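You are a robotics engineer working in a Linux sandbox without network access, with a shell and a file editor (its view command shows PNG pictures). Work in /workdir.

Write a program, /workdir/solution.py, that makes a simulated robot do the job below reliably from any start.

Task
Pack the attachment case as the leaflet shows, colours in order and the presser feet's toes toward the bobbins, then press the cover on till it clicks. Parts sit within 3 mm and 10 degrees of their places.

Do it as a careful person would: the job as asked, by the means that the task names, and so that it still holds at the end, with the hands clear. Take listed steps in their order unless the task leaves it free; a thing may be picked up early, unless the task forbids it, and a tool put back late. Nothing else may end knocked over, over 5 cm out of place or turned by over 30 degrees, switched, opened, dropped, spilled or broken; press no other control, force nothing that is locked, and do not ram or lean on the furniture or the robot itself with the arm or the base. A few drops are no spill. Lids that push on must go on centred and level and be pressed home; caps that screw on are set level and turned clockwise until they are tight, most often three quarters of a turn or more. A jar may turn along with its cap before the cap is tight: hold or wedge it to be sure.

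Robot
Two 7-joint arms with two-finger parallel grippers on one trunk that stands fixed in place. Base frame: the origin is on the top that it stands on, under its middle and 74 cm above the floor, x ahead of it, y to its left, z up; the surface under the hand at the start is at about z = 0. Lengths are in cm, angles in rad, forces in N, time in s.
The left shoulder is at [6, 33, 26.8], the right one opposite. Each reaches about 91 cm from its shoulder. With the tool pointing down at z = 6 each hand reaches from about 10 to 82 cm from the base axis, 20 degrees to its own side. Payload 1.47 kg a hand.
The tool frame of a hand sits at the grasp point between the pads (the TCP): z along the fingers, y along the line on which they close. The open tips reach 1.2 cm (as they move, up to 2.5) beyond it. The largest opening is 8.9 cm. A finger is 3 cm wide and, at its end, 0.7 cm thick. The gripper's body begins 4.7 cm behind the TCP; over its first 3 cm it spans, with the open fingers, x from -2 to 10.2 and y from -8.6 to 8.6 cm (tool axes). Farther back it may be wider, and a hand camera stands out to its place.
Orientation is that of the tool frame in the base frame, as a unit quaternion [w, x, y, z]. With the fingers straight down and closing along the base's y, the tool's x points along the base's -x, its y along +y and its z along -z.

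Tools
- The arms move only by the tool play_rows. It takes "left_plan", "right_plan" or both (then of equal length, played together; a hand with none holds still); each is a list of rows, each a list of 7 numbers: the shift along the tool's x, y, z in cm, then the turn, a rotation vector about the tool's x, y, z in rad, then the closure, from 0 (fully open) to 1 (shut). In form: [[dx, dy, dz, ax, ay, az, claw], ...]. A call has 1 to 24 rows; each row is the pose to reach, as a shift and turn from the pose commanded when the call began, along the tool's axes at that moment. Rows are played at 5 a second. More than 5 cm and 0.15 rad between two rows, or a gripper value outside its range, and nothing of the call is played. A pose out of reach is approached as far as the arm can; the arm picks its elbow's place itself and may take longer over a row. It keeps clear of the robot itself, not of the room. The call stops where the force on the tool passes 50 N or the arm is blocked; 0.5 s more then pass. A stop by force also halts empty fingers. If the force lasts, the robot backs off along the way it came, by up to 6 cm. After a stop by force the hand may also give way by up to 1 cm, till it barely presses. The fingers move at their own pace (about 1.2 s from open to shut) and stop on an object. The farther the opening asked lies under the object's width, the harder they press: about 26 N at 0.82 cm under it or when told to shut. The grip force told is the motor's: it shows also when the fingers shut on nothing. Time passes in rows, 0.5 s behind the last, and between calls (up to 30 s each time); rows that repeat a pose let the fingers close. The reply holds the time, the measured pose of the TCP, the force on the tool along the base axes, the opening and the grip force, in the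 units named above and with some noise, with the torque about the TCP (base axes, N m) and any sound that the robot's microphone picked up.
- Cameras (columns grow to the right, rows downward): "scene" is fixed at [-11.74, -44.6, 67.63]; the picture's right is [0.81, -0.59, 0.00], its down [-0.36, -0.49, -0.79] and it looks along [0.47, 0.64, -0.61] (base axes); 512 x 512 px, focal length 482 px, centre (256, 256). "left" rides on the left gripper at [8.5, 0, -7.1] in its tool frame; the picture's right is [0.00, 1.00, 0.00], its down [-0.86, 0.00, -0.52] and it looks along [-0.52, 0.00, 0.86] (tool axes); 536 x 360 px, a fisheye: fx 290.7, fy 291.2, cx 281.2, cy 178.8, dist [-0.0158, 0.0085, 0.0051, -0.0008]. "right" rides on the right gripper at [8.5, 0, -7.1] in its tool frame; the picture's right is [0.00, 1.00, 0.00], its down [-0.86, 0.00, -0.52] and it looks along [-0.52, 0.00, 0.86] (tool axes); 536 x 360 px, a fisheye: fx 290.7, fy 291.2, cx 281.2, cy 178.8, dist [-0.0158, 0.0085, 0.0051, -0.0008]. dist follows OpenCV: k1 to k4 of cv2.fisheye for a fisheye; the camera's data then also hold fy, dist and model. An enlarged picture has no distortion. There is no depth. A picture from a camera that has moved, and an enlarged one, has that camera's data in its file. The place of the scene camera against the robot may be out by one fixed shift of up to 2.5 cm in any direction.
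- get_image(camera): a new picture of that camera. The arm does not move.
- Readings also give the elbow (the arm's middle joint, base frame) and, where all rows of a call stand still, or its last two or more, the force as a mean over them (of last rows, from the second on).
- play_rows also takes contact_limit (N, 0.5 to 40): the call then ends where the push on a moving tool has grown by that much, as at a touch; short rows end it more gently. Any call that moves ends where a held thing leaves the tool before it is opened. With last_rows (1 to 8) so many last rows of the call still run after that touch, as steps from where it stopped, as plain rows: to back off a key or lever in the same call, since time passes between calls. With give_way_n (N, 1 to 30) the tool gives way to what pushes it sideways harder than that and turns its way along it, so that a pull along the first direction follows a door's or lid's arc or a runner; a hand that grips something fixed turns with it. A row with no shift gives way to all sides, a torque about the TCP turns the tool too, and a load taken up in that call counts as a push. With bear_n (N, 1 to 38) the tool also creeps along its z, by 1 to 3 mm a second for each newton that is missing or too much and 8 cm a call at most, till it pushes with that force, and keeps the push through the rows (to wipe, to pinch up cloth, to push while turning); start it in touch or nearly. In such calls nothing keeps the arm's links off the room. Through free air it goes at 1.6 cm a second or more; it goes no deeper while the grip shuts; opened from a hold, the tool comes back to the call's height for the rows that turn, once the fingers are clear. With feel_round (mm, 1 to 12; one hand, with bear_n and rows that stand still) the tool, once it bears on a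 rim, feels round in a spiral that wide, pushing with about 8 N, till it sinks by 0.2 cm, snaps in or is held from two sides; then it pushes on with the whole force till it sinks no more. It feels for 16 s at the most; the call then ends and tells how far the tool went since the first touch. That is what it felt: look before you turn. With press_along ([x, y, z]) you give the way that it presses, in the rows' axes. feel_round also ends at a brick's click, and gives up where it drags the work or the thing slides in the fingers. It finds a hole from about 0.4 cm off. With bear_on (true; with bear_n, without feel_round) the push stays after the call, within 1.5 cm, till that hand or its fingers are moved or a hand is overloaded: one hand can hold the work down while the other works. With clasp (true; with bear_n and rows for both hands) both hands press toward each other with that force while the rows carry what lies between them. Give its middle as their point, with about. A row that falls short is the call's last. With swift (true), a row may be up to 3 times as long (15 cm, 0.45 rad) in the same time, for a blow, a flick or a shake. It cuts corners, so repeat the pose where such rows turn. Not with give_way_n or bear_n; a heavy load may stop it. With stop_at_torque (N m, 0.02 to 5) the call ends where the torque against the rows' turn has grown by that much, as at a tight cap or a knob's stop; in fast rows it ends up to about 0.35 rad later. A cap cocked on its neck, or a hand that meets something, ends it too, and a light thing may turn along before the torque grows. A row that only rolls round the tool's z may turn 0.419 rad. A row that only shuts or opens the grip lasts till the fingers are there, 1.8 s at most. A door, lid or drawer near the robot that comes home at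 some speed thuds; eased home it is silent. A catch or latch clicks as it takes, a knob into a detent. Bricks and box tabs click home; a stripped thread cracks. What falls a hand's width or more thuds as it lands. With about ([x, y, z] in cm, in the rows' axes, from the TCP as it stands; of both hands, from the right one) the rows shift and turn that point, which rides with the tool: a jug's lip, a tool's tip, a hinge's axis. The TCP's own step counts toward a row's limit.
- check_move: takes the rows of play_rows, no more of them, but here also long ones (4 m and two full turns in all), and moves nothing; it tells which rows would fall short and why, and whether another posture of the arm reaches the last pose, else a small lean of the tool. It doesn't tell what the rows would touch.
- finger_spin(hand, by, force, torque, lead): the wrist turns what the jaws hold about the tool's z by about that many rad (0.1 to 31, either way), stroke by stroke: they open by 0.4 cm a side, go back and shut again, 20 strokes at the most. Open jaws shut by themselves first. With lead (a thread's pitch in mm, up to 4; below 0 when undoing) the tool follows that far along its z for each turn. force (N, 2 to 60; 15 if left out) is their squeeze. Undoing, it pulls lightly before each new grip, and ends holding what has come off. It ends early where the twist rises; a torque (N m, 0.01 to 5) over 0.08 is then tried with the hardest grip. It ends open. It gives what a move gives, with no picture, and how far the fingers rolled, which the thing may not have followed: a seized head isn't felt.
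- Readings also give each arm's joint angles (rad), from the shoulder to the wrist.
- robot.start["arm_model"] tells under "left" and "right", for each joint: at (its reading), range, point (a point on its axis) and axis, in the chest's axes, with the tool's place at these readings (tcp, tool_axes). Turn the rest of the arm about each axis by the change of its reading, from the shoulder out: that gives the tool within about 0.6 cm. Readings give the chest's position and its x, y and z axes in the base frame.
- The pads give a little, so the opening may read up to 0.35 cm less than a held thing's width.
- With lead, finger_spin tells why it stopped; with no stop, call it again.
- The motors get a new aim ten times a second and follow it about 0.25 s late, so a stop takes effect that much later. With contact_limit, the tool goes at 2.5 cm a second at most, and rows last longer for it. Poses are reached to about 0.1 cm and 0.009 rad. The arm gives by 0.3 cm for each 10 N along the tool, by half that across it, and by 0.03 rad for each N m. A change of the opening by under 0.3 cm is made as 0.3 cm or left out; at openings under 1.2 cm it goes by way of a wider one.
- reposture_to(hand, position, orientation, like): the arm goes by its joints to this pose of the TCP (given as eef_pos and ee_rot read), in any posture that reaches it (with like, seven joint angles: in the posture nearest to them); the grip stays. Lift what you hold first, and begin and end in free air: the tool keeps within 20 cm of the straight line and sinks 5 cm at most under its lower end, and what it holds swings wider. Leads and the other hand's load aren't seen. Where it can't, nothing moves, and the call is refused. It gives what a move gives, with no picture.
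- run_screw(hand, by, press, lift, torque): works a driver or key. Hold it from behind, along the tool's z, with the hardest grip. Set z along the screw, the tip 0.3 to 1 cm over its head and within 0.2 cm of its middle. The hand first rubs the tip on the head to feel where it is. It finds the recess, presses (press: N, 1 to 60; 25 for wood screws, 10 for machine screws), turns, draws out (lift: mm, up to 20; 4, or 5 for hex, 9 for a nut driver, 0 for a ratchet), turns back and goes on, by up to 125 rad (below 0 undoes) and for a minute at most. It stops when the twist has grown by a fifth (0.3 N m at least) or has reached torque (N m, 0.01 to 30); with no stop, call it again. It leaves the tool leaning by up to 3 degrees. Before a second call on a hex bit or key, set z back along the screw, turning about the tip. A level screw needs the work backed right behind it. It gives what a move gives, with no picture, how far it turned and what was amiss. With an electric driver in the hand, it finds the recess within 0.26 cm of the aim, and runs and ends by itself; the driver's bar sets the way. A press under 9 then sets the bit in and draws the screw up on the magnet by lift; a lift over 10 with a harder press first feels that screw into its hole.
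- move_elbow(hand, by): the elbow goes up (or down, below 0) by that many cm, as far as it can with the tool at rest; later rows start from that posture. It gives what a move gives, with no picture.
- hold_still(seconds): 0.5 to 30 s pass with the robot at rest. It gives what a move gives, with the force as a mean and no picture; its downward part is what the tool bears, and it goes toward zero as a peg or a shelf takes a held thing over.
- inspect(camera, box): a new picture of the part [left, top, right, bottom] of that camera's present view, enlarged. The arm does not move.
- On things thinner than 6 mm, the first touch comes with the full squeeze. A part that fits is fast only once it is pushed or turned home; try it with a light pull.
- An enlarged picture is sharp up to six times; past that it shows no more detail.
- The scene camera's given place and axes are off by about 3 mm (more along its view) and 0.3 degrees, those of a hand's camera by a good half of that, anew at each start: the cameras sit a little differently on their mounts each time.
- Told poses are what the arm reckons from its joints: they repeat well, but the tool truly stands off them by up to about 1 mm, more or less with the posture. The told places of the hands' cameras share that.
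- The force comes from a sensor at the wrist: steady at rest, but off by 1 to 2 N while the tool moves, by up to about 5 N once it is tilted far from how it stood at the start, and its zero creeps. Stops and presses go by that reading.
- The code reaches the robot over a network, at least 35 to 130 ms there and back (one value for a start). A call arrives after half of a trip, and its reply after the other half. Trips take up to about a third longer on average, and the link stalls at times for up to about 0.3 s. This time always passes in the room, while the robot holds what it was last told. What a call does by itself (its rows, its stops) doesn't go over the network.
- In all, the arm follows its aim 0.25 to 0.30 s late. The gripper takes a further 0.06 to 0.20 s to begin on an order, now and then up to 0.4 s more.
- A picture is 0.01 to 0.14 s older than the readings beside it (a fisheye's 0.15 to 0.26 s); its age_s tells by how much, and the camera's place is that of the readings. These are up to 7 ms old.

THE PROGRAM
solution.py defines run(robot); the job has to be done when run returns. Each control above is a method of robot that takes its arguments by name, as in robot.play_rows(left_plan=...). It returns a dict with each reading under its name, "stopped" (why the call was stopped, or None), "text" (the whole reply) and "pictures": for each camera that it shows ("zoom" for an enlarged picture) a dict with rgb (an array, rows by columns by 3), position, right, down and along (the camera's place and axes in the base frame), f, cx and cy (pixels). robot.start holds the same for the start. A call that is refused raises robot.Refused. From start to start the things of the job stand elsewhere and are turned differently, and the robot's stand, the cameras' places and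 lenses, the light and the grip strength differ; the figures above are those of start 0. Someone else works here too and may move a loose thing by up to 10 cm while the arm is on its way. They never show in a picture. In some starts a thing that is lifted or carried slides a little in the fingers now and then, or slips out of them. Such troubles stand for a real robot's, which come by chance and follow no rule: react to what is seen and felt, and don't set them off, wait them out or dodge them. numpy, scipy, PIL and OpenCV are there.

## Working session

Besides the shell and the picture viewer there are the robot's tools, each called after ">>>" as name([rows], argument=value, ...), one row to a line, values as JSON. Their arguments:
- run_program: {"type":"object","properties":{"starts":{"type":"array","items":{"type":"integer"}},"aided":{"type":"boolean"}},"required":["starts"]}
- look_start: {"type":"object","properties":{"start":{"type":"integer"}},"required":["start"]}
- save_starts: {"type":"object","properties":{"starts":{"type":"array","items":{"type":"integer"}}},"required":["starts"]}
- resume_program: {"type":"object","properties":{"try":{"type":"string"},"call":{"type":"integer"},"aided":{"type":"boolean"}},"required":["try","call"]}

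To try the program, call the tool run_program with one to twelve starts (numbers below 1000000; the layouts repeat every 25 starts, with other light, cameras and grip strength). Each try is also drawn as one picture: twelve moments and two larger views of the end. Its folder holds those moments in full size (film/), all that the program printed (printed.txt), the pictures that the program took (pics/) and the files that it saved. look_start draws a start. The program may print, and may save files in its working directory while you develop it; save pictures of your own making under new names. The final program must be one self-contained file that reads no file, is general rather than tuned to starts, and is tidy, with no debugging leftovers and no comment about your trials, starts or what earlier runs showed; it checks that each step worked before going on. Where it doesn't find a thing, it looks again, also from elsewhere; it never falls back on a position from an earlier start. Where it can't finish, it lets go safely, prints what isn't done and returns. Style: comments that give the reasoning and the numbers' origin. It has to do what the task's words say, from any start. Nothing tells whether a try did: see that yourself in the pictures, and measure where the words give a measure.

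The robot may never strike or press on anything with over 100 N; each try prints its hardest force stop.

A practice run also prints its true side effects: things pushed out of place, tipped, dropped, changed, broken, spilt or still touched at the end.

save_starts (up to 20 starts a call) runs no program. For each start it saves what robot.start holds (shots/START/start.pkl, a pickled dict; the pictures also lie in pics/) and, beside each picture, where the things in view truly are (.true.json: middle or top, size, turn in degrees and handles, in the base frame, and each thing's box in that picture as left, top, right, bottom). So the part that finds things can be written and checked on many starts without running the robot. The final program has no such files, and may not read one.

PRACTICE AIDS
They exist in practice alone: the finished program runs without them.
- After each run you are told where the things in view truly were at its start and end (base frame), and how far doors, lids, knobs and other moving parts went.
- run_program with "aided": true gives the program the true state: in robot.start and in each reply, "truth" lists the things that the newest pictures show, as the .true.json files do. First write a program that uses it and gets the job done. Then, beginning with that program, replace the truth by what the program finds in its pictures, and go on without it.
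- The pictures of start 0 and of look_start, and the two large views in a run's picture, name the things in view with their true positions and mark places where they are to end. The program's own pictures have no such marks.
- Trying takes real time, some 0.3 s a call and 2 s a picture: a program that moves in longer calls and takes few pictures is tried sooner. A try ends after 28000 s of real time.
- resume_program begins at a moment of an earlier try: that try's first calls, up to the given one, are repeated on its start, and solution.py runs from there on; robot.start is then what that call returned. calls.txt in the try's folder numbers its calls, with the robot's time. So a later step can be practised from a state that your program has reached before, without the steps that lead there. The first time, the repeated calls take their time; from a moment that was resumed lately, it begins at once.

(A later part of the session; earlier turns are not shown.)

View /workdir/v/a.png

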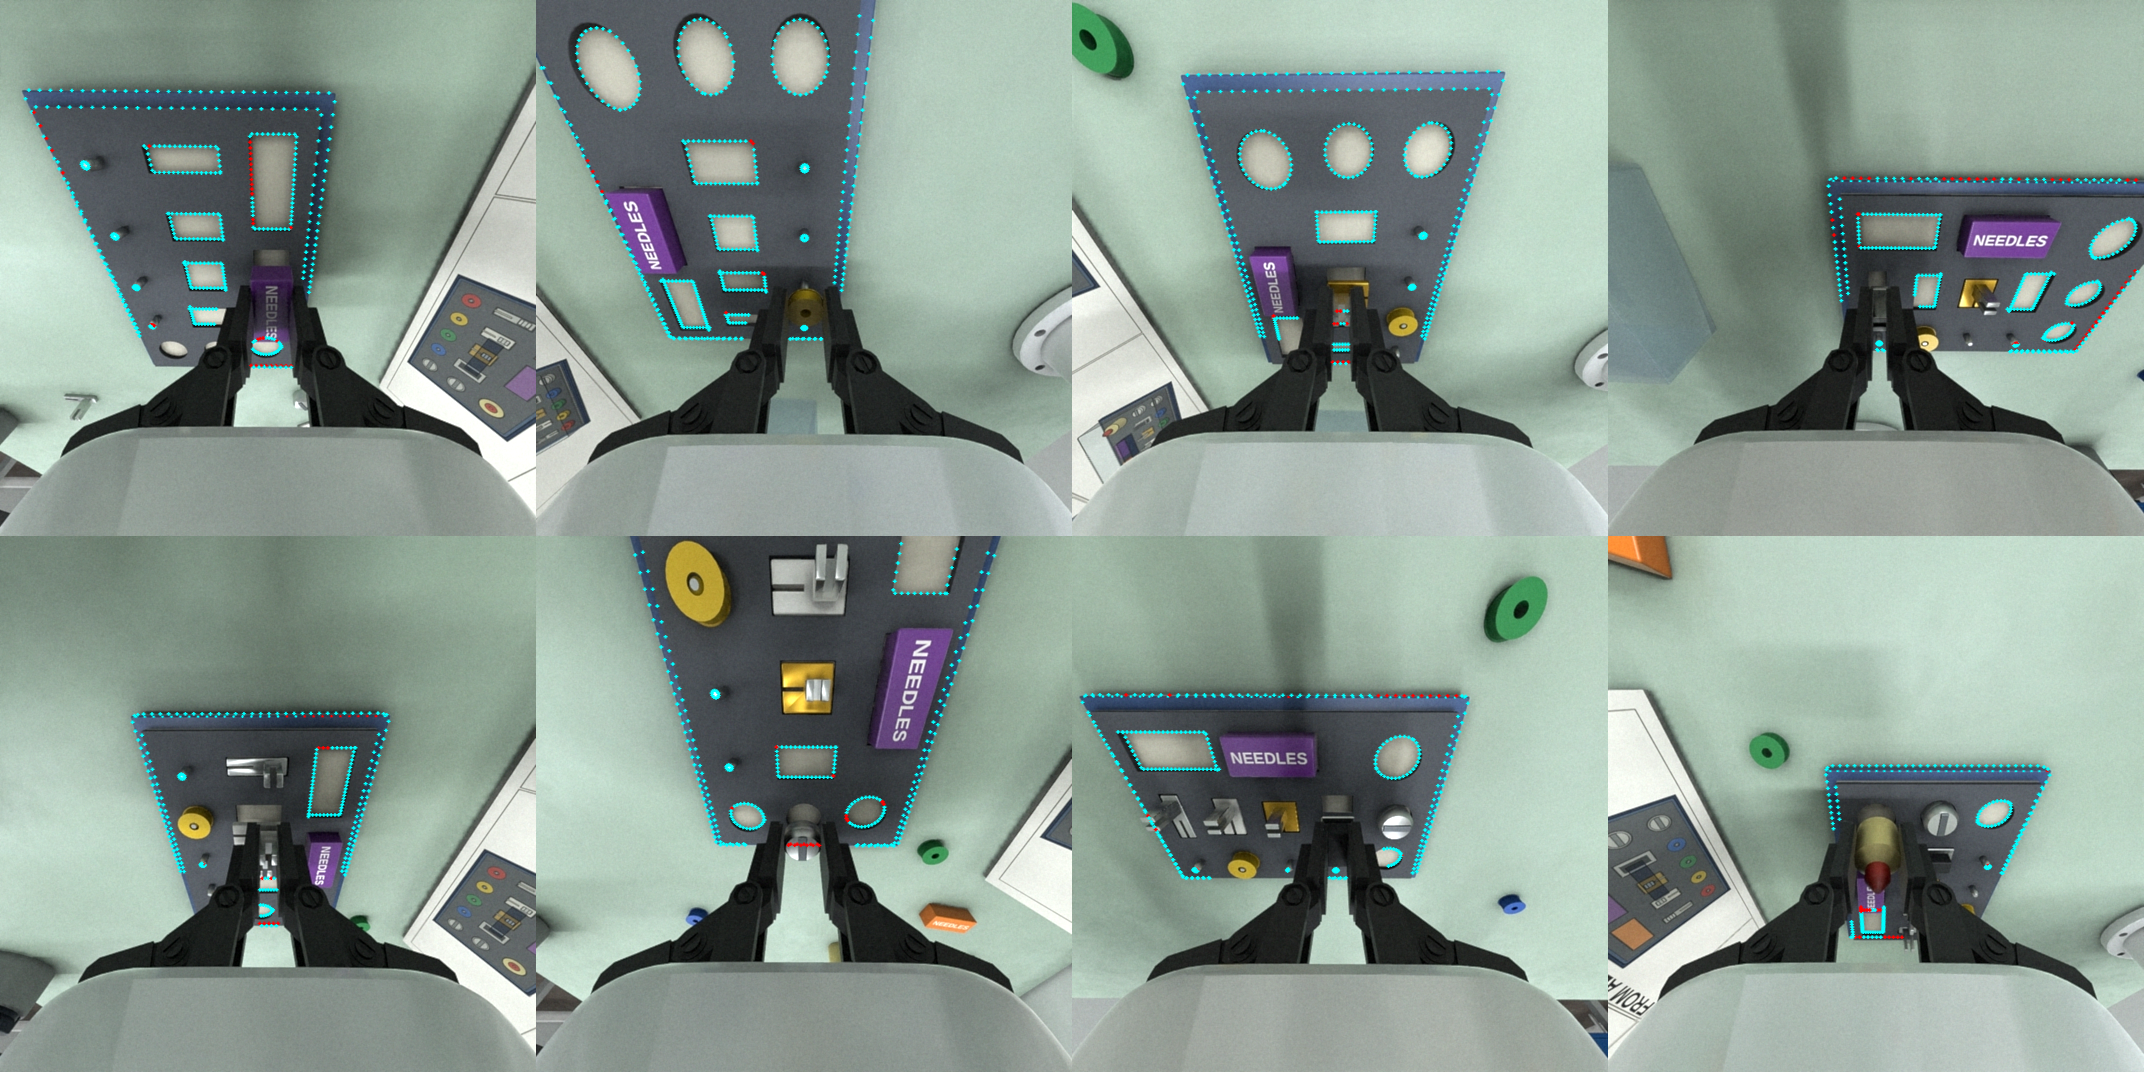

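View /workdir/v/b.png

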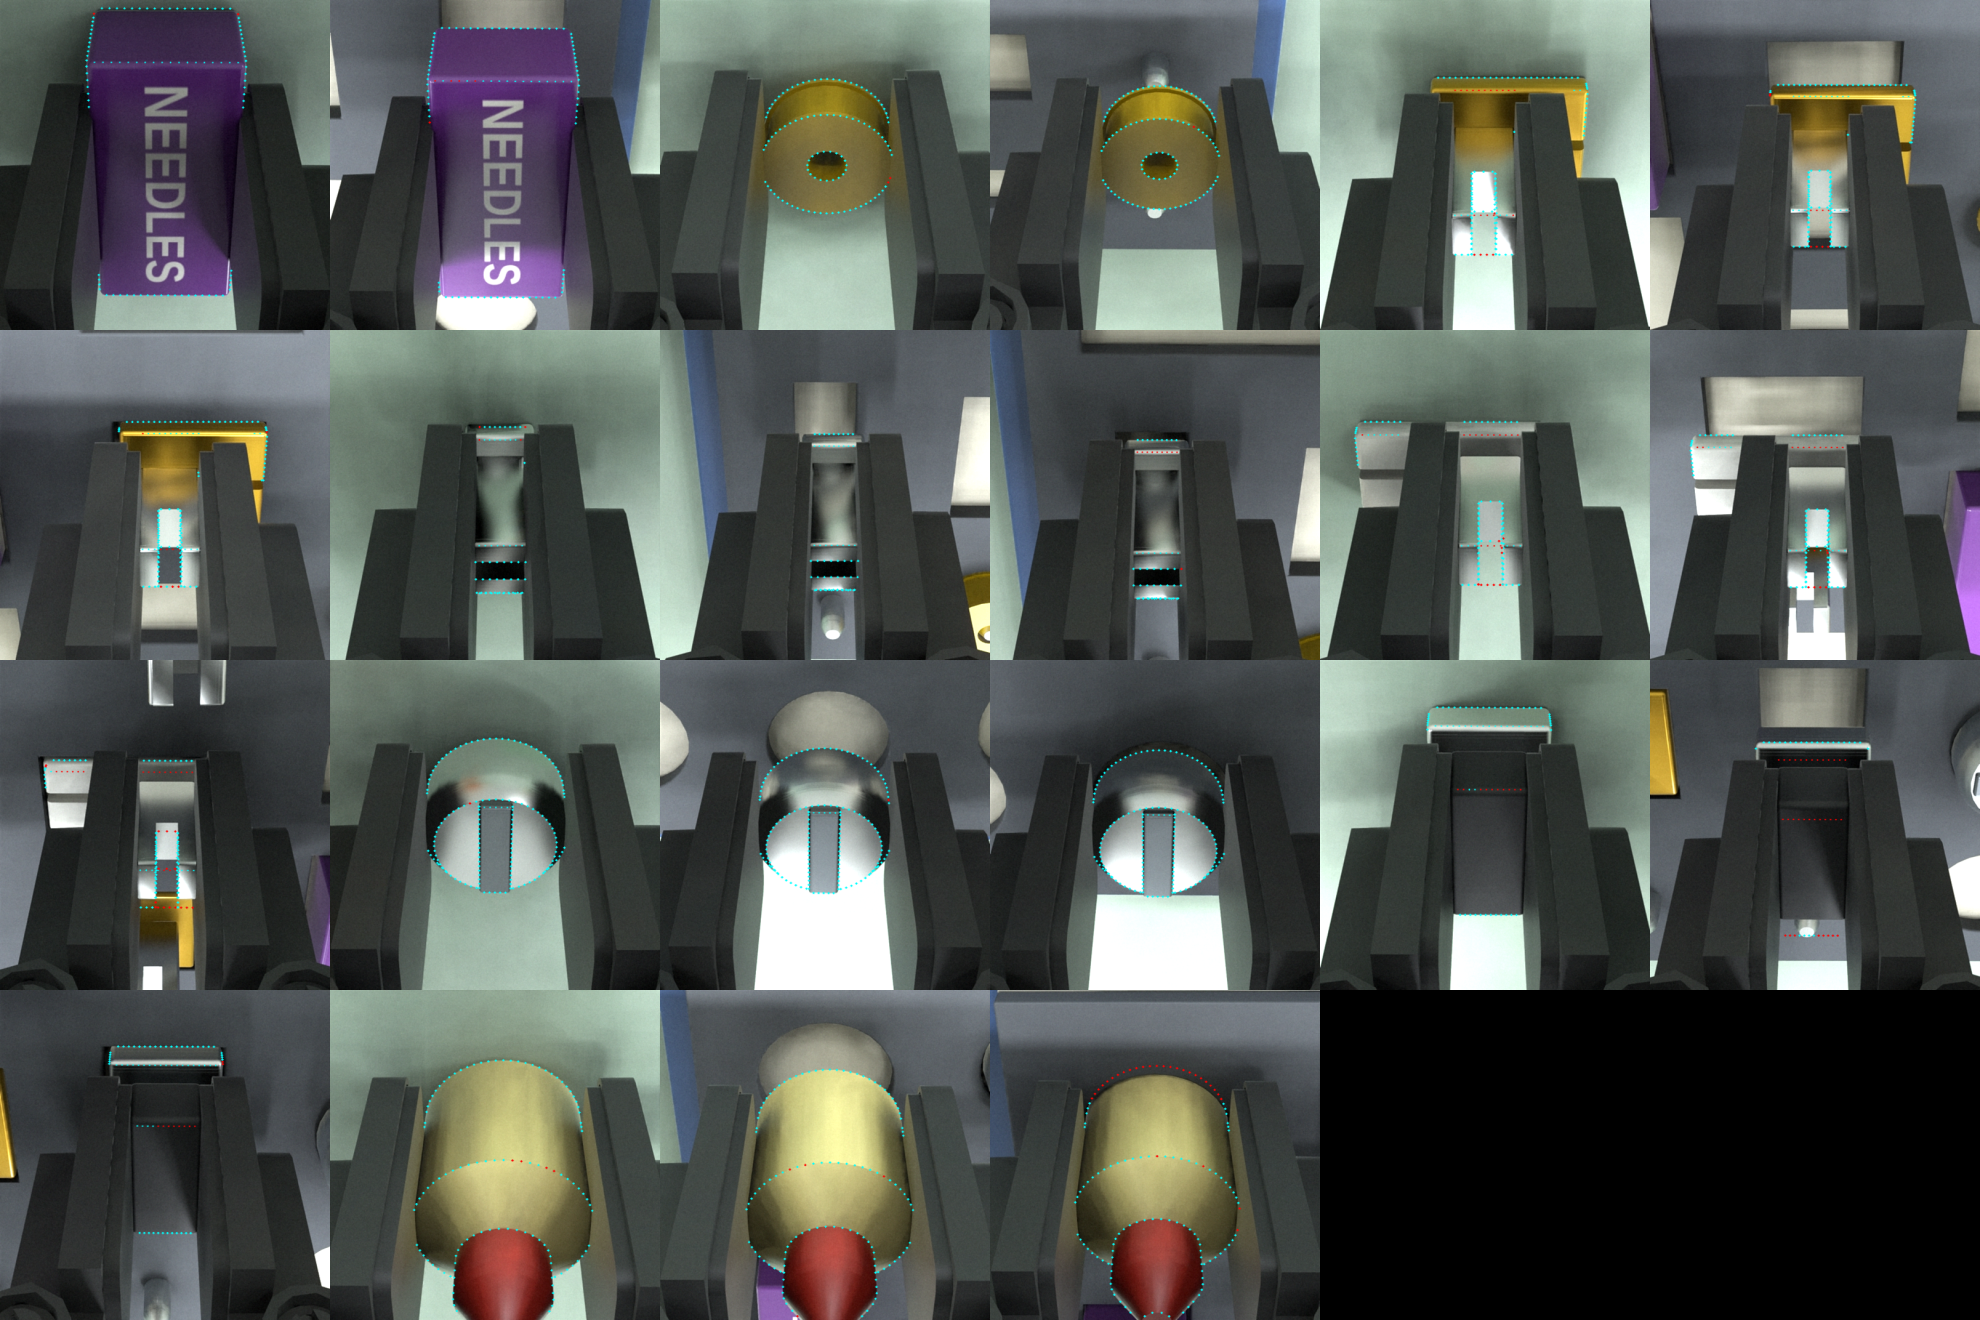

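```bash
cd /workdir && ls && ls src ex runs && cat src/a_geom.py
```

```text
dev.py
ex
kin_test.py
lib.py
m_case.py
m_case2.py
m_parts.py
m_parts2.py
meas.py
meas2.py
mont.py
pics
runs
shots
solution.py
src
start0
t_cal.py
t_cal2.py
t_fing.py
t_hand.py
t_off.py
v
ex:
base.py
e1.py
e2.py
e3.py
e4.py
e5.py
e6.py
e7.py

runs:
003_start7
004_start7
005_start0
006_start11
006_start20
006_start8
007_start0
008_start0
009_start0
010_start0
011_start0

src:
a_geom.py
b_view.py
c_things.py
import cv2
import numpy as np
from scipy.ndimage import gaussian_filter1d, maximum_filter1d
from scipy.optimize import least_squares
from scipy.spatial.transform import Rotation

PI = np.pi
EX, EY, EZ = np.eye(3)


# ----------------------------------------------------------------------------
# Poses: 4 x 4 matrices, lengths in cm
# ----------------------------------------------------------------------------

def pose(position=(0, 0, 0), turn=(0, 0, 0)):
    """A pose from a position and a rotation vector."""
    T = np.eye(4)
    T[:3, :3] = cv2.Rodrigues(np.asarray(turn, float))[0]
    T[:3, 3] = position
    return T


def upright(x, y, z, yaw=0.0):
    return pose((x, y, z), (0, 0, yaw))


def inverse(T):
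    inv = np.eye(4)
    inv[:3, :3] = T[:3, :3].T
    inv[:3, 3] = -T[:3, :3].T @ T[:3, 3]
    return inv


def apply(T, points):
    return np.asarray(points, float) @ T[:3, :3].T + T[:3, 3]


def turn_of(T):
    return Rotation.from_matrix(T[:3, :3]).as_rotvec()


def yaw_of(T):
    return np.arctan2(T[1, 0] - T[0, 1], T[0, 0] + T[1, 1])


def lean_of(T):
    return np.arccos(np.clip(T[2, 2], -1, 1))


def shifted(T, by):
    """The same pose moved along the base axes."""
    return pose(by) @ T


def wrap(angle):
    return (angle + PI) % (2 * PI) - PI


def norm(v):
    return np.linalg.norm(v, axis=-1)


def unit(v):
    return v / (norm(v)[..., None] + 1e-12)


# ----------------------------------------------------------------------------
# Shapes: sampled edges for the camera, simple solids for hiding and clearance
# ----------------------------------------------------------------------------

# Weights of an edge as an outline and as a crease. A rounded crease is only a soft
# band with a wandering highlight; an inner corner can never be an outline.
SHARP, SOFT, OUTLINE, INNER = (1, 1), (1, 0.15), (1, 0), (0, 1)


class Shape:
    """A thing's edges and solids in its own frame (origin under its middle).

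    Each edge sample holds its point, its direction, the normals of the two
    faces that meet there, the radius it is rounded with, and two weights:
    for when it shows as an outline (one face in view) and as a crease (both).
    """

    def __init__(self, step):
        self.step = step
        self.edges = np.zeros((0, 15))
        self.solids = []

    def _add(self, point, along, face_a, face_b, radius, shows):
        n = len(point)
        columns = [np.broadcast_to(v, (n, 3)) for v in (point, along, face_a, face_b)]
        self.edges = np.vstack([self.edges, np.hstack(columns + [np.tile([radius, *shows], (n, 1))])])

    def line(self, a, b, face_a, face_b, radius=0.0, shows=SOFT):
        a, b = np.array(a, float), np.array(b, float)
        length = norm(b - a)
        # The ends are left out: corners are blunt and confuse the edge search.
        trim = min(radius + 0.4 * self.step, length / 2) / length
        t = np.linspace(trim, 1 - trim, max(2, round(length / self.step)))
        axis = a + t[:, None] * (b - a) - radius * (np.array(face_a) + face_b)
        self._add(axis, (b - a) / length, face_a, face_b, radius, shows)

    def rim(self, x, y, w, l, z, face, radius=0.0, hole=False, shows=SOFT):
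        """The four level edges of a rectangle whose level face looks along face."""
        for out, side, a, b in ((EX, EY, w, l), (EY, EX, l, w)):
            for sign in (-1, 1):
                middle = np.array([x, y, z]) + sign * out * a / 2
                wall = -sign * out if hole else sign * out
                self.line(middle - side * b / 2, middle + side * b / 2, wall, face, radius, shows)

    def posts(self, x, y, w, l, z0, z1, radius=0.0):
        for i in (-1, 1):
            for j in (-1, 1):
                corner = (x + i * w / 2, y + j * l / 2)
                self.line((*corner, z0), (*corner, z1), i * EX, j * EY, radius)

    def block(self, x, y, w, l, z0, z1, radius=0.0):
        """A box; one that starts above z = 0 stands on another and has no lower rim."""
        self.rim(x, y, w, l, z1, EZ, radius)
        if z0 == 0:
            self.rim(x, y, w, l, z0, -EZ, radius)
        self.posts(x, y, w, l, z0, z1, radius)
        self.box(x, y, w, l, z0, z1)

    def ring(self, x, y, r, z, face_a, face_b, shows=SHARP):
        """A level circle; its faces are given as (outward, upward)."""
        n = max(10, round(2 * PI * r / self.step))
        angle = np.arange(n) * 2 * PI / n
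        out = np.stack([np.cos(angle), np.sin(angle), 0 * angle], 1)
        faces = [unit(out * f[0] + EZ * f[1]) for f in (face_a, face_b)]
        self._add(out * r + (x, y, z), np.cross(EZ, out), *faces, 0.0, shows)

    def cone(self, x, y, r0, r1, z0, z1):
        self.solids.append(("cone", x, y, r0, r1, z0, z1))

    def box(self, x, y, w, l, z0, z1):
        self.solids.append(("box", x, y, w / 2, l / 2, z0, z1))

    def lathe(self, *profile):
        """A turned body from (radius, height, weights of that ring), bottom to top."""
        pairs = list(zip(profile, profile[1:]))
        faces = [(0, -1)] + [(b[1] - a[1], a[0] - b[0]) for a, b in pairs] + [(0, 1)]
        for i, (r, z, shows) in enumerate(profile):
            self.ring(0, 0, r, z, faces[i], faces[i + 1], shows)
        for a, b in pairs:
            self.cone(0, 0, a[0], b[0], a[1], b[1])

    def corners(self):
        """For each solid, points whose convex hull it is."""
        square = np.array([(-1, -1), (-1, 1), (1, 1), (1, -1)])
        circle = np.array([(np.cos(a), np.sin(a)) for a in np.arange(16) * PI / 8])
        for kind, x, y, a, b, z0, z1 in self.solids:
            ends = (square * (a, b),) * 2 if kind == "box" else (circle * a, circle * b)
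            yield np.vstack([np.c_[end + (x, y), np.full(len(end), z)] for end, z in zip(ends, (z0, z1))])

    def skin(self, step):
        """Points about step apart on the solids' surfaces."""
        points = []
        for kind, x, y, a, b, z0, z1 in self.solids:
            spread = [np.linspace(-1, 1, int(size / step) + 2) for size in (2 * a, 2 * b, z1 - z0)]
            if kind == "box":
                grid = np.stack(np.meshgrid(*spread), -1).reshape(-1, 3)
                grid = grid[abs(grid).max(1) > 0.999] * (a, b, 1)
            else:
                angle, t = (v.ravel() for v in np.meshgrid(np.arange(0, 2 * PI, step / max(a, b)), spread[2]))
                r = a + (b - a) * (t + 1) / 2
                grid = np.c_[r * np.cos(angle), r * np.sin(angle), t]
            points.append(grid * (1, 1, (z1 - z0) / 2) + (x, y, (z0 + z1) / 2))
        return np.vstack(points)

    def distance(self, points):
        """Distance of points from the solids, below 0 inside."""
        best = np.full(points.shape[:-1], np.inf)
        for kind, x, y, a, b, z0, z1 in self.solids:
            dx, dy, z = points[..., 0] - x, points[..., 1] - y, points[..., 2]
            gaps = [abs(z - (z0 + z1) / 2) - (z1 - z0) / 2]
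            if kind == "box":
                gaps += [abs(dx) - a, abs(dy) - b]
            else:
                gaps.append(np.hypot(dx, dy) - a - (b - a) * np.clip((z - z0) / (z1 - z0), 0, 1))
            outside = np.sqrt(sum(np.maximum(g, 0) ** 2 for g in gaps))
            best = np.minimum(best, outside + np.minimum(np.maximum.reduce(gaps), 0))
        return best

    def outline(self, eye):
        """Points, directions and weights of all edges as seen from eye; hidden ones weigh 0."""
        point, along, face_a, face_b = (self.edges[:, i:i + 3] for i in (0, 3, 6, 9))
        radius, as_outline, as_crease = self.edges[:, 12:].T
        sight = unit(eye - point)
        front_a, front_b = (face_a * sight).sum(1) > 0, (face_b * sight).sum(1) > 0
        crease = front_a & front_b
        # A rounded outline lies where the sight grazes it.
        graze = unit(np.cross(along, sight))
        graze *= np.sign((graze * (face_a + face_b)).sum(1))[:, None]
        point = point + radius[:, None] * np.where(crease[:, None], unit(face_a + face_b), graze)
        weight = crease * as_crease + (front_a ^ front_b) * as_outline
        # The solids have sharp corners, so sight lines start from just outside them.
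        start = point + 0.6 * radius[:, None] * (face_a + face_b)
        for flank, way, shows in self._flanks(eye):
            point, start, along = np.vstack([point, flank]), np.vstack([start, flank]), np.vstack([along, way])
            weight = np.append(weight, np.full(len(flank), shows))
        return point, along, weight * ~self.blocks(start, eye, 0.012)

    def _flanks(self, eye):
        """The two straight outlines of each cone: where the sight is tangent to it."""
        for kind, x, y, r0, r1, z0, z1 in self.solids:
            if kind == "cone":
                t = np.linspace(0.1, 0.9, max(2, round((z1 - z0) / self.step)))[:, None]
                cosine = (r0 + (r1 - r0) * (eye[2] - z0) / (z1 - z0)) / (np.hypot(eye[0] - x, eye[1] - y) + 1e-9)
                for side in (-1, 1):
                    angle = np.arctan2(eye[1] - y, eye[0] - x) + side * np.arccos(np.clip(cosine, -1, 1))
                    out = np.array([np.cos(angle), np.sin(angle), 0])
                    a, b = out * r0 + (x, y, z0), out * r1 + (x, y, z1)
                    yield a + t * (b - a), np.tile(unit(b - a), (len(t), 1)), float(abs(cosine) < 0.9)

    def blocks(self, points, eye, depth):
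        """Whether the sight from each point to the eye runs deeper than depth through a solid."""
        ray = eye - points + 1e-9
        hit = np.zeros(len(points), bool)
        for kind, x, y, a, b, z0, z1 in self.solids:
            half = np.array([*((a, b) if kind == "box" else [max(a, b)] * 2), (z1 - z0) / 2]) - depth
            ends = (np.array([-half, half])[:, None] + (x, y, (z0 + z1) / 2) - points) / ray
            enter, leave = np.maximum(ends.min(0).max(1), 0), np.minimum(ends.max(0).min(1), 1)
            through = enter < leave
            if kind == "cone":
                p = points[:, None] + ray[:, None] * np.linspace(enter, leave, 9).T[..., None]
                radius = a + (b - a) * (p[..., 2] - z0) / (z1 - z0)
                through &= (np.hypot(p[..., 0] - x, p[..., 1] - y) < radius - depth).any(1)
            hit |= through
        return hit
```

```bash
cd /workdir && cat src/b_view.py && cat src/c_things.py
```

```text
# ----------------------------------------------------------------------------
# Pictures, and fitting a shape's edges to them
# ----------------------------------------------------------------------------

def camera_pose(picture):
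    """The told pose of a picture's camera: x right, y down, z along the view."""
    T = pose(picture["position"])
    axes = np.array([picture["right"], picture["down"], picture["along"]], float).T
    T[:3, :3] = Rotation.from_matrix(axes).as_matrix()
    return T


class View:
    """A picture, its camera's pose, and the (shape, pose) pairs known to stand in the way."""

    def __init__(self, picture, camera, screens=()):
        self.data = picture
        self.image = picture["rgb"].astype(np.float32)
        self.camera = camera
        self.screens = list(screens)
        self._lines = {}

    @property
    def eye(self):
        return self.camera[:3, 3]

    def pixels(self, points):
        """Array coordinates (column, row) of points; the told centre counts from a pixel's corner."""
        c = (np.asarray(points, float) - self.eye) @ self.camera[:3, :3]
        if self.data.get("model") == "fisheye":
            r = np.hypot(c[..., 0], c[..., 1]) + 1e-9
            angle = np.minimum(np.arctan2(r, c[..., 2]), 1.5)
            scale = angle * np.polyval([*self.data["dist"][::-1], 1], angle ** 2) / r
        else:
            scale = 1 / np.maximum(c[..., 2], 1e-3)
        focal = (self.data["f"], self.data.get("fy", self.data["f"]))
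        return c[..., :2] * scale[..., None] * focal + (self.data["cx"] - 0.5, self.data["cy"] - 0.5)

    def inside(self, uv, border=0):
        rows, columns = self.image.shape[:2]
        return ((uv >= border) & (uv <= (columns - 1 - border, rows - 1 - border))).all(-1)

    def sample(self, uv):
        uv = uv.astype(np.float32)
        return cv2.remap(self.image, uv[..., 0], uv[..., 1], cv2.INTER_LINEAR,
                         borderMode=cv2.BORDER_REPLICATE)

    def scale_at(self, point):
        """Pixels per cm at a point."""
        return self.data["f"] / norm(point - self.eye)

    def sees(self, points):
        """Which points are in the picture and, with 0.3 mm to spare, behind none of the screens."""
        seen = self.inside(self.pixels(points), 4)
        for shape, T in self.screens:
            back = inverse(T)
            seen &= ~shape.blocks(apply(back, points), apply(back, self.eye), -0.03)
        return seen

    def edges_of(self, shape, T):
        """A posed shape's visible edges: points, pixels, normals in the picture, weights."""
        point, along, weight = shape.outline(apply(inverse(T), self.eye))
        point, along, weight = apply(T, point[weight > 0]), along[weight > 0] @ T[:3, :3].T, weight[weight > 0]
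        seen = self.sees(point)
        point, along, uv = point[seen], along[seen], self.pixels(point[seen])
        run = self.pixels(point + 0.01 * along) - uv
        # An edge that is seen end-on is short in the picture, and counts as little.
        length = np.minimum(norm(run) / (0.01 * self.scale_at(point)), 1)
        return point, uv, unit(run)[:, ::-1] * (1, -1), weight[seen] * length

    def nearest_edges(self, uv, normal, reach):
        """Offset (px) along each normal to the likeliest edge, and its strength from 0 to 1."""
        t = np.arange(-int(2.5 * reach + 4), int(2.5 * reach + 4) + 1)
        lines = uv[:, None] + normal[:, None] * t[:, None]
        along = (normal[:, ::-1] * (-1, 1))[:, None]
        # Three parallel lines, 2 px apart, average the grain out.
        profile = sum(self.sample(lines + k * along) for k in (-2, 0, 2)) / 3
        slope = norm(gaussian_filter1d(profile, 1.0, axis=1, order=1))
        peak = (slope[:, 1:-1] >= slope[:, :-2]) & (slope[:, 1:-1] > slope[:, 2:])
        merit = peak * (edge_strength(slope) * slope ** 0.3)[:, 1:-1] * np.exp(-t[1:-1] ** 2 / (2 * reach ** 2))
        row, i = np.arange(len(uv)), merit.argmax(1) + 1
        left, top, right = slope[row, i - 1], slope[row, i], slope[row, i + 1]
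        offset = t[i] + np.clip(0.5 * (left - right) / np.minimum(left - 2 * top + right, -1e-6), -1, 1)
        return offset, edge_strength(top) * (merit.max(1) > 0)

    def line_field(self, blur):
        """Per pixel, the nearby edges' strength times exp(2i * their normal's angle).

        Doubling the angle makes light-to-dark equal dark-to-light (bare metal shows
        both), and lets clutter of all directions cancel.
        """
        blur = round(max(blur, 1.0), 1)
        if blur not in self._lines:
            smooth = cv2.GaussianBlur(self.image, (0, 0), 1.0)
            gx, gy = (cv2.Sobel(smooth, cv2.CV_32F, i, 1 - i, scale=1 / 8) for i in (1, 0))
            doubled = ((gx + 1j * gy) ** 2).sum(2)
            slope = np.sqrt(abs(doubled))
            crest = slope / (cv2.dilate(slope, np.ones((3, 3))) + 1e-6)
            field = doubled / (abs(doubled) + 1e-6) * edge_strength(slope) * crest ** 4
            real, imag = (cv2.GaussianBlur(part.astype(np.float32), (0, 0), blur) for part in (field.real, field.imag))
            self._lines[blur] = (real + 1j * imag) * blur
        return self._lines[blur]


def edge_strength(slope):
    """Grain makes slopes of about 1 grey level a pixel, true edges 4 and more."""
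    return slope ** 2 / (slope ** 2 + 3.0 ** 2)


def support(shape, T, view):
    """The share of a posed shape's visible edges that the picture bears out."""
    point, uv, normal, weight = view.edges_of(shape, T)
    if weight.sum() < 5:
        return 0.0
    # The shapes are true to about 0.15 mm, the edge finder to a pixel.
    slack = np.hypot(1.0, 0.015 * view.scale_at(T[:3, 3]))
    offset, strength = view.nearest_edges(uv, normal, slack)
    return (weight * strength * np.exp(-(offset / slack) ** 2 / 2)).sum() / weight.sum()


def fit(shape, start, view, spread, reach, frame=None):
    """The pose near start at which the shape's edges lie on the picture's.

    spread: how far (cm, rad) it may be off along and about the axes of frame.
    reach: how far (cm) edges are sought at first; this narrows to a pixel or two.
    """
    frame = start if frame is None else frame
    local, scale = inverse(frame) @ start, view.scale_at(start[:3, 3])
    x, stiffness = np.zeros(6), 1 / np.array(spread, float) ** 2
    last = np.hypot(1.0, 0.012 * scale)
    for pixels in [*np.geomspace(max(reach * scale, last), last, 7), last]:
        point, uv, normal, weight = view.edges_of(shape, frame @ pose(x[:3], x[3:]) @ local)
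        if len(point) < 6:
            break
        offset, strength = view.nearest_edges(uv, normal, pixels)
        # Neighbouring samples err together, so each counts as no better than the reach.
        weight = weight * strength / (1 + (offset / (0.6 * pixels)) ** 2) / pixels ** 2
        axes = frame[:3, :3].T
        lever = point - apply(frame, x[:3])
        moves = [*axes, *(np.cross(axis, lever) for axis in axes)]
        J = np.stack([((view.pixels(point + 1e-4 * m) - uv) * normal).sum(1) / 1e-4 for m in moves], 1)
        x += np.linalg.solve(J.T @ (weight[:, None] * J) + np.diag(stiffness), J.T @ (weight * offset) - stiffness * x)
    return frame @ pose(x[:3], x[3:]) @ local


def scan(shape, poses, view, span, step, directions=(EX, EY)):
    """Each pose slid by up to span along the directions to where it suits the picture best.

    Returns (score, pose) pairs, the best first. Over such short slides the
    outline keeps its look, so it is only shifted in the picture.
    """
    field = view.line_field(0.7 * step * view.scale_at(poses[0][:3, 3]))
    steps = np.arange(-round(span / step), round(span / step) + 1) * step
    slides = np.stack(np.meshgrid(*[steps] * len(directions)), -1).reshape(-1, len(directions)) @ directions
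    found = []
    for T in poses:
        point, uv, normal, weight = view.edges_of(shape, T)
        if weight.sum() < 5:
            continue
        middle = point.mean(0)
        at = np.rint(uv + (view.pixels(middle + slides) - view.pixels(middle))[:, None]).astype(int)
        lines = field[np.clip(at[..., 1], 0, field.shape[0] - 1), np.clip(at[..., 0], 0, field.shape[1] - 1)]
        score = (lines @ (weight * (normal[:, 0] - 1j * normal[:, 1]) ** 2)).real / weight.sum()
        found.append((score.max(), shifted(T, slides[score.argmax()])))
    return sorted(found, key=lambda pair: -pair[0])


# ----------------------------------------------------------------------------
# The things of the job. All sizes are measured from enlarged hand-camera views.
# ----------------------------------------------------------------------------

FOAM_TOP, POCKET_FLOOR, PEG_TOP, BASE_TOP = 1.57, 1.22, 2.5, 1.0
POCKET_PLAY = 0.06  # between a part and each wall of its pocket


def bobbin_shape():
    shape = Shape(0.1)
    shape.lathe((1.043, 0, SHARP), (1.043, 0.9, SHARP))
    for z, face in ((0, -1), (0.9, 1)):
        shape.ring(0, 0, 0.31, z, (-1, 0), (0, face))
    return shape


def foot_shape(width, length):
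    """A sole with a needle slot in its toe (toward -y) and a forked shank near its heel."""
    shape = Shape(0.1)
    y, slot, fork = length / 2 - 0.85, 0.105, 0.175
    shape.block(0, 0, width, length, 0, 0.4, 0.09)
    shape.rim(0, y, 0.8, 1.0, 2.4, EZ, 0.055)
    shape.posts(0, y, 0.8, 1.0, 0.4, 2.4, 0.055)
    shape.box(0, y, 0.8, 1.0, 0.4, 1.5)
    shape.rim(0, y, 0.8, 2 * fork, 1.5, EZ, shows=SHARP)
    for side in (-1, 1):
        shape.box(0, y + side * (0.5 + fork) / 2, 0.8, 0.5 - fork, 1.5, 2.4)
        shape.line((-0.4, y + side * fork, 2.4), (0.4, y + side * fork, 2.4), -side * EY, EZ, shows=SHARP)
        for other in (-1, 1):
            prong = (0.4 * other, y + side * fork)
            shape.line((*prong, 1.5), (*prong, 2.4), -side * EY, other * EX, shows=SHARP)
            z = 0.2 + 0.2 * other
            shape.line((side * slot, -length / 2, z), (side * slot, -0.21, z), -side * EX, other * EZ, shows=SHARP)
    return shape


def bobbin_case_shape():
    shape = Shape(0.1)
    shape.lathe((1.15, 0.1, SHARP), (1.15, 1.06, OUTLINE), (0.95, 1.36, SHARP))
    shape.block(0, 0, 1.8, 0.5, 1.36, 1.48, 0.04)
    return shape


def pack_shape():
    shape = Shape(0.12)
    shape.block(0, 0, 4.8, 2.2, 0, 1.5, 0.07)
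    return shape


def oil_shape():
    shape = Shape(0.12)
    shape.lathe((1.3, 0.1, SHARP), (1.3, 2.4, SHARP), (0.65, 3.0, INNER), (0.65, 3.6, OUTLINE), (0.2, 4.2, SHARP))
    return shape


def guide_shape():
    shape = Shape(0.1)
    shape.block(0, 0, 1.9, 3.4, 0, 0.57, 0.09)
    shape.block(0, 0, 1.2, 2.6, 0.57, 1.6, 0.11)
    return shape


def cover_shape():
    """Of the clear shell only the top's rim shows well, and it hides nothing."""
    shape = Shape(0.5)
    shape.rim(0, 0, 20.16, 13.85, 5.2, EZ, shows=SHARP)
    shape.step = 0.15
    shape.block(0, 0, 6.9, 1.58, 5.2, 7.0, 0.29)
    shape.rim(0, 0, 6.9, 1.58, 5.22, -EZ, 0.29)
    return shape


def case_shape(parts):
    """The case with the edges of those seats that are still empty."""
    shape = Shape(0.5)
    shape.block(0, 0, 21, 14.6, 0, BASE_TOP, 0.12)
    shape.rim(0, 0, 19.6, 13.2, FOAM_TOP, EZ, shows=OUTLINE)
    shape.step = 0.25
    for part in parts:
        x, y, z = part.seat[:3, 3]
        # A pale floor shows against the dark foam: up to the near rim, and to the foot of the far wall.
        if part.packed:
            continue
        if z == FOAM_TOP:
            shape.ring(x, y, 0.157, PEG_TOP, (1, 1), (0, 1))
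        elif part.shape.solids[0][0] == "cone":
            radius = part.shape.solids[0][3] + POCKET_PLAY
            shape.ring(x, y, radius, FOAM_TOP, (-1, 0), (0, 1), OUTLINE)
            shape.ring(x, y, radius, POCKET_FLOOR, (-1, 0), (0, 1), INNER)
        else:
            size = 2 * (np.array(part.shape.solids[0][3:5]) + POCKET_PLAY)
            shape.rim(x, y, *size, FOAM_TOP, EZ, hole=True, shows=OUTLINE)
            shape.rim(x, y, *size, POCKET_FLOOR, EZ, hole=True, shows=INNER)
    return shape


class Part:
    """A thing to be put on the case.

    seat: its pose in the case's frame (x to the robot's right, y away from it).
    alike: the turn about z after which it looks the same; 0 if it is round.
    holds: (direction the jaws close in, width there), 'None' being any direction.
    pinch: the point between the fingertips, in its own frame.
    """

    def __init__(self, name, shape, seat, alike, holds, pinch, hue=None):
        self.name, self.shape, self.seat = name, shape, pose(seat)
        self.alike, self.holds, self.pinch, self.hue = alike, holds, np.array(pinch, float), hue
        self.body = shape
        self.T = None
        self.packed = False

    @property
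    def middle(self):
        return np.array([0, 0, self.shape.solids[-1][6] / 2])


def job_parts():
    """The parts in the leaflet's order, with the seats that it shows for them."""
    parts = []
    for i, (colour, hue) in enumerate((("red", 0), ("yellow", 50), ("green", 140), ("blue", 220))):
        parts.append(Part(colour + " bobbin", bobbin_shape(), (-7.5 + 3.6 * i, -4.5, FOAM_TOP), 0,
                          [(None, 2.1)], (0, 0, 0.2), hue))
    for name, x, size, hue in (("zip", -7.7, (1.1, 3.6), None), ("gliding", -4.1, (1.6, 3.0), None),
                               ("hemming", -0.5, (2.2, 2.5), 42)):
        parts.append(Part(name + " foot", foot_shape(*size), (x, -0.2, POCKET_FLOOR), 2 * PI,
                          [(PI / 2, 1.0)], (0, size[1] / 2 - 0.85, 0.9), hue))
    for y in (-4.3, -0.3):
        parts.append(Part("bobbin case", bobbin_case_shape(), (7.4, y, POCKET_FLOOR), PI,
                          [(None, 2.3)], (0, 0, 0.5)))
    for colour, x, hue in (("orange", -6.4, 25), ("purple", -0.2, 280)):
        parts.append(Part(colour + " needle pack", pack_shape(), (x, 4.4, POCKET_FLOOR), PI,
                          [(PI / 2, 2.2)], (0, 0, 0.55), hue))
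    parts.append(Part("oil bottle", oil_shape(), (7.0, 4.0, POCKET_FLOOR), 0, [(None, 2.6)], (0, 0, 0.7), 50))
    parts.append(Part("seam guide", guide_shape(), (3.4, -0.2, POCKET_FLOOR), PI,
                      [(0, 1.2), (PI / 2, 2.6)], (0, 0, 0.75)))
    return parts


def job_cover():
    cover = Part("cover", cover_shape(), (0, 0, BASE_TOP), PI, [(PI / 2, 1.6)], (0, 0, 5.4), 220)
    cover.body = Shape(1)
    cover.body.box(0, 0, 20.4, 14, 0, 5.2)
    cover.body.box(0, 0, 6.9, 1.6, 5.2, 7.0)
    return cover


def tip_reach(gap):
    """How far the fingertips reach beyond the TCP: they swing on 5.5 cm links, 1.24 when open."""
    return 1.24 + np.sqrt(5.5 ** 2 - (gap / 2 - 0.9) ** 2) - 4.204


def gripper_shape(gap):
    """Fingertips, fingers, knuckles, body and camera in the tool frame."""
    shape, tip = Shape(1), tip_reach(gap)
    for side in (-1, 1):
        for width, thick, z0, z1 in ((3, 0.75, tip - 1.25, tip), (3, 1.4, tip - 4, tip - 1.25), (3.4, 4.2, -4.7, tip - 4)):
            shape.box(0, side * (gap + thick) / 2, width, thick, z0, z1)
    shape.box(0, 0, 7, 10.4, -12, -4.7)
    return shape
```

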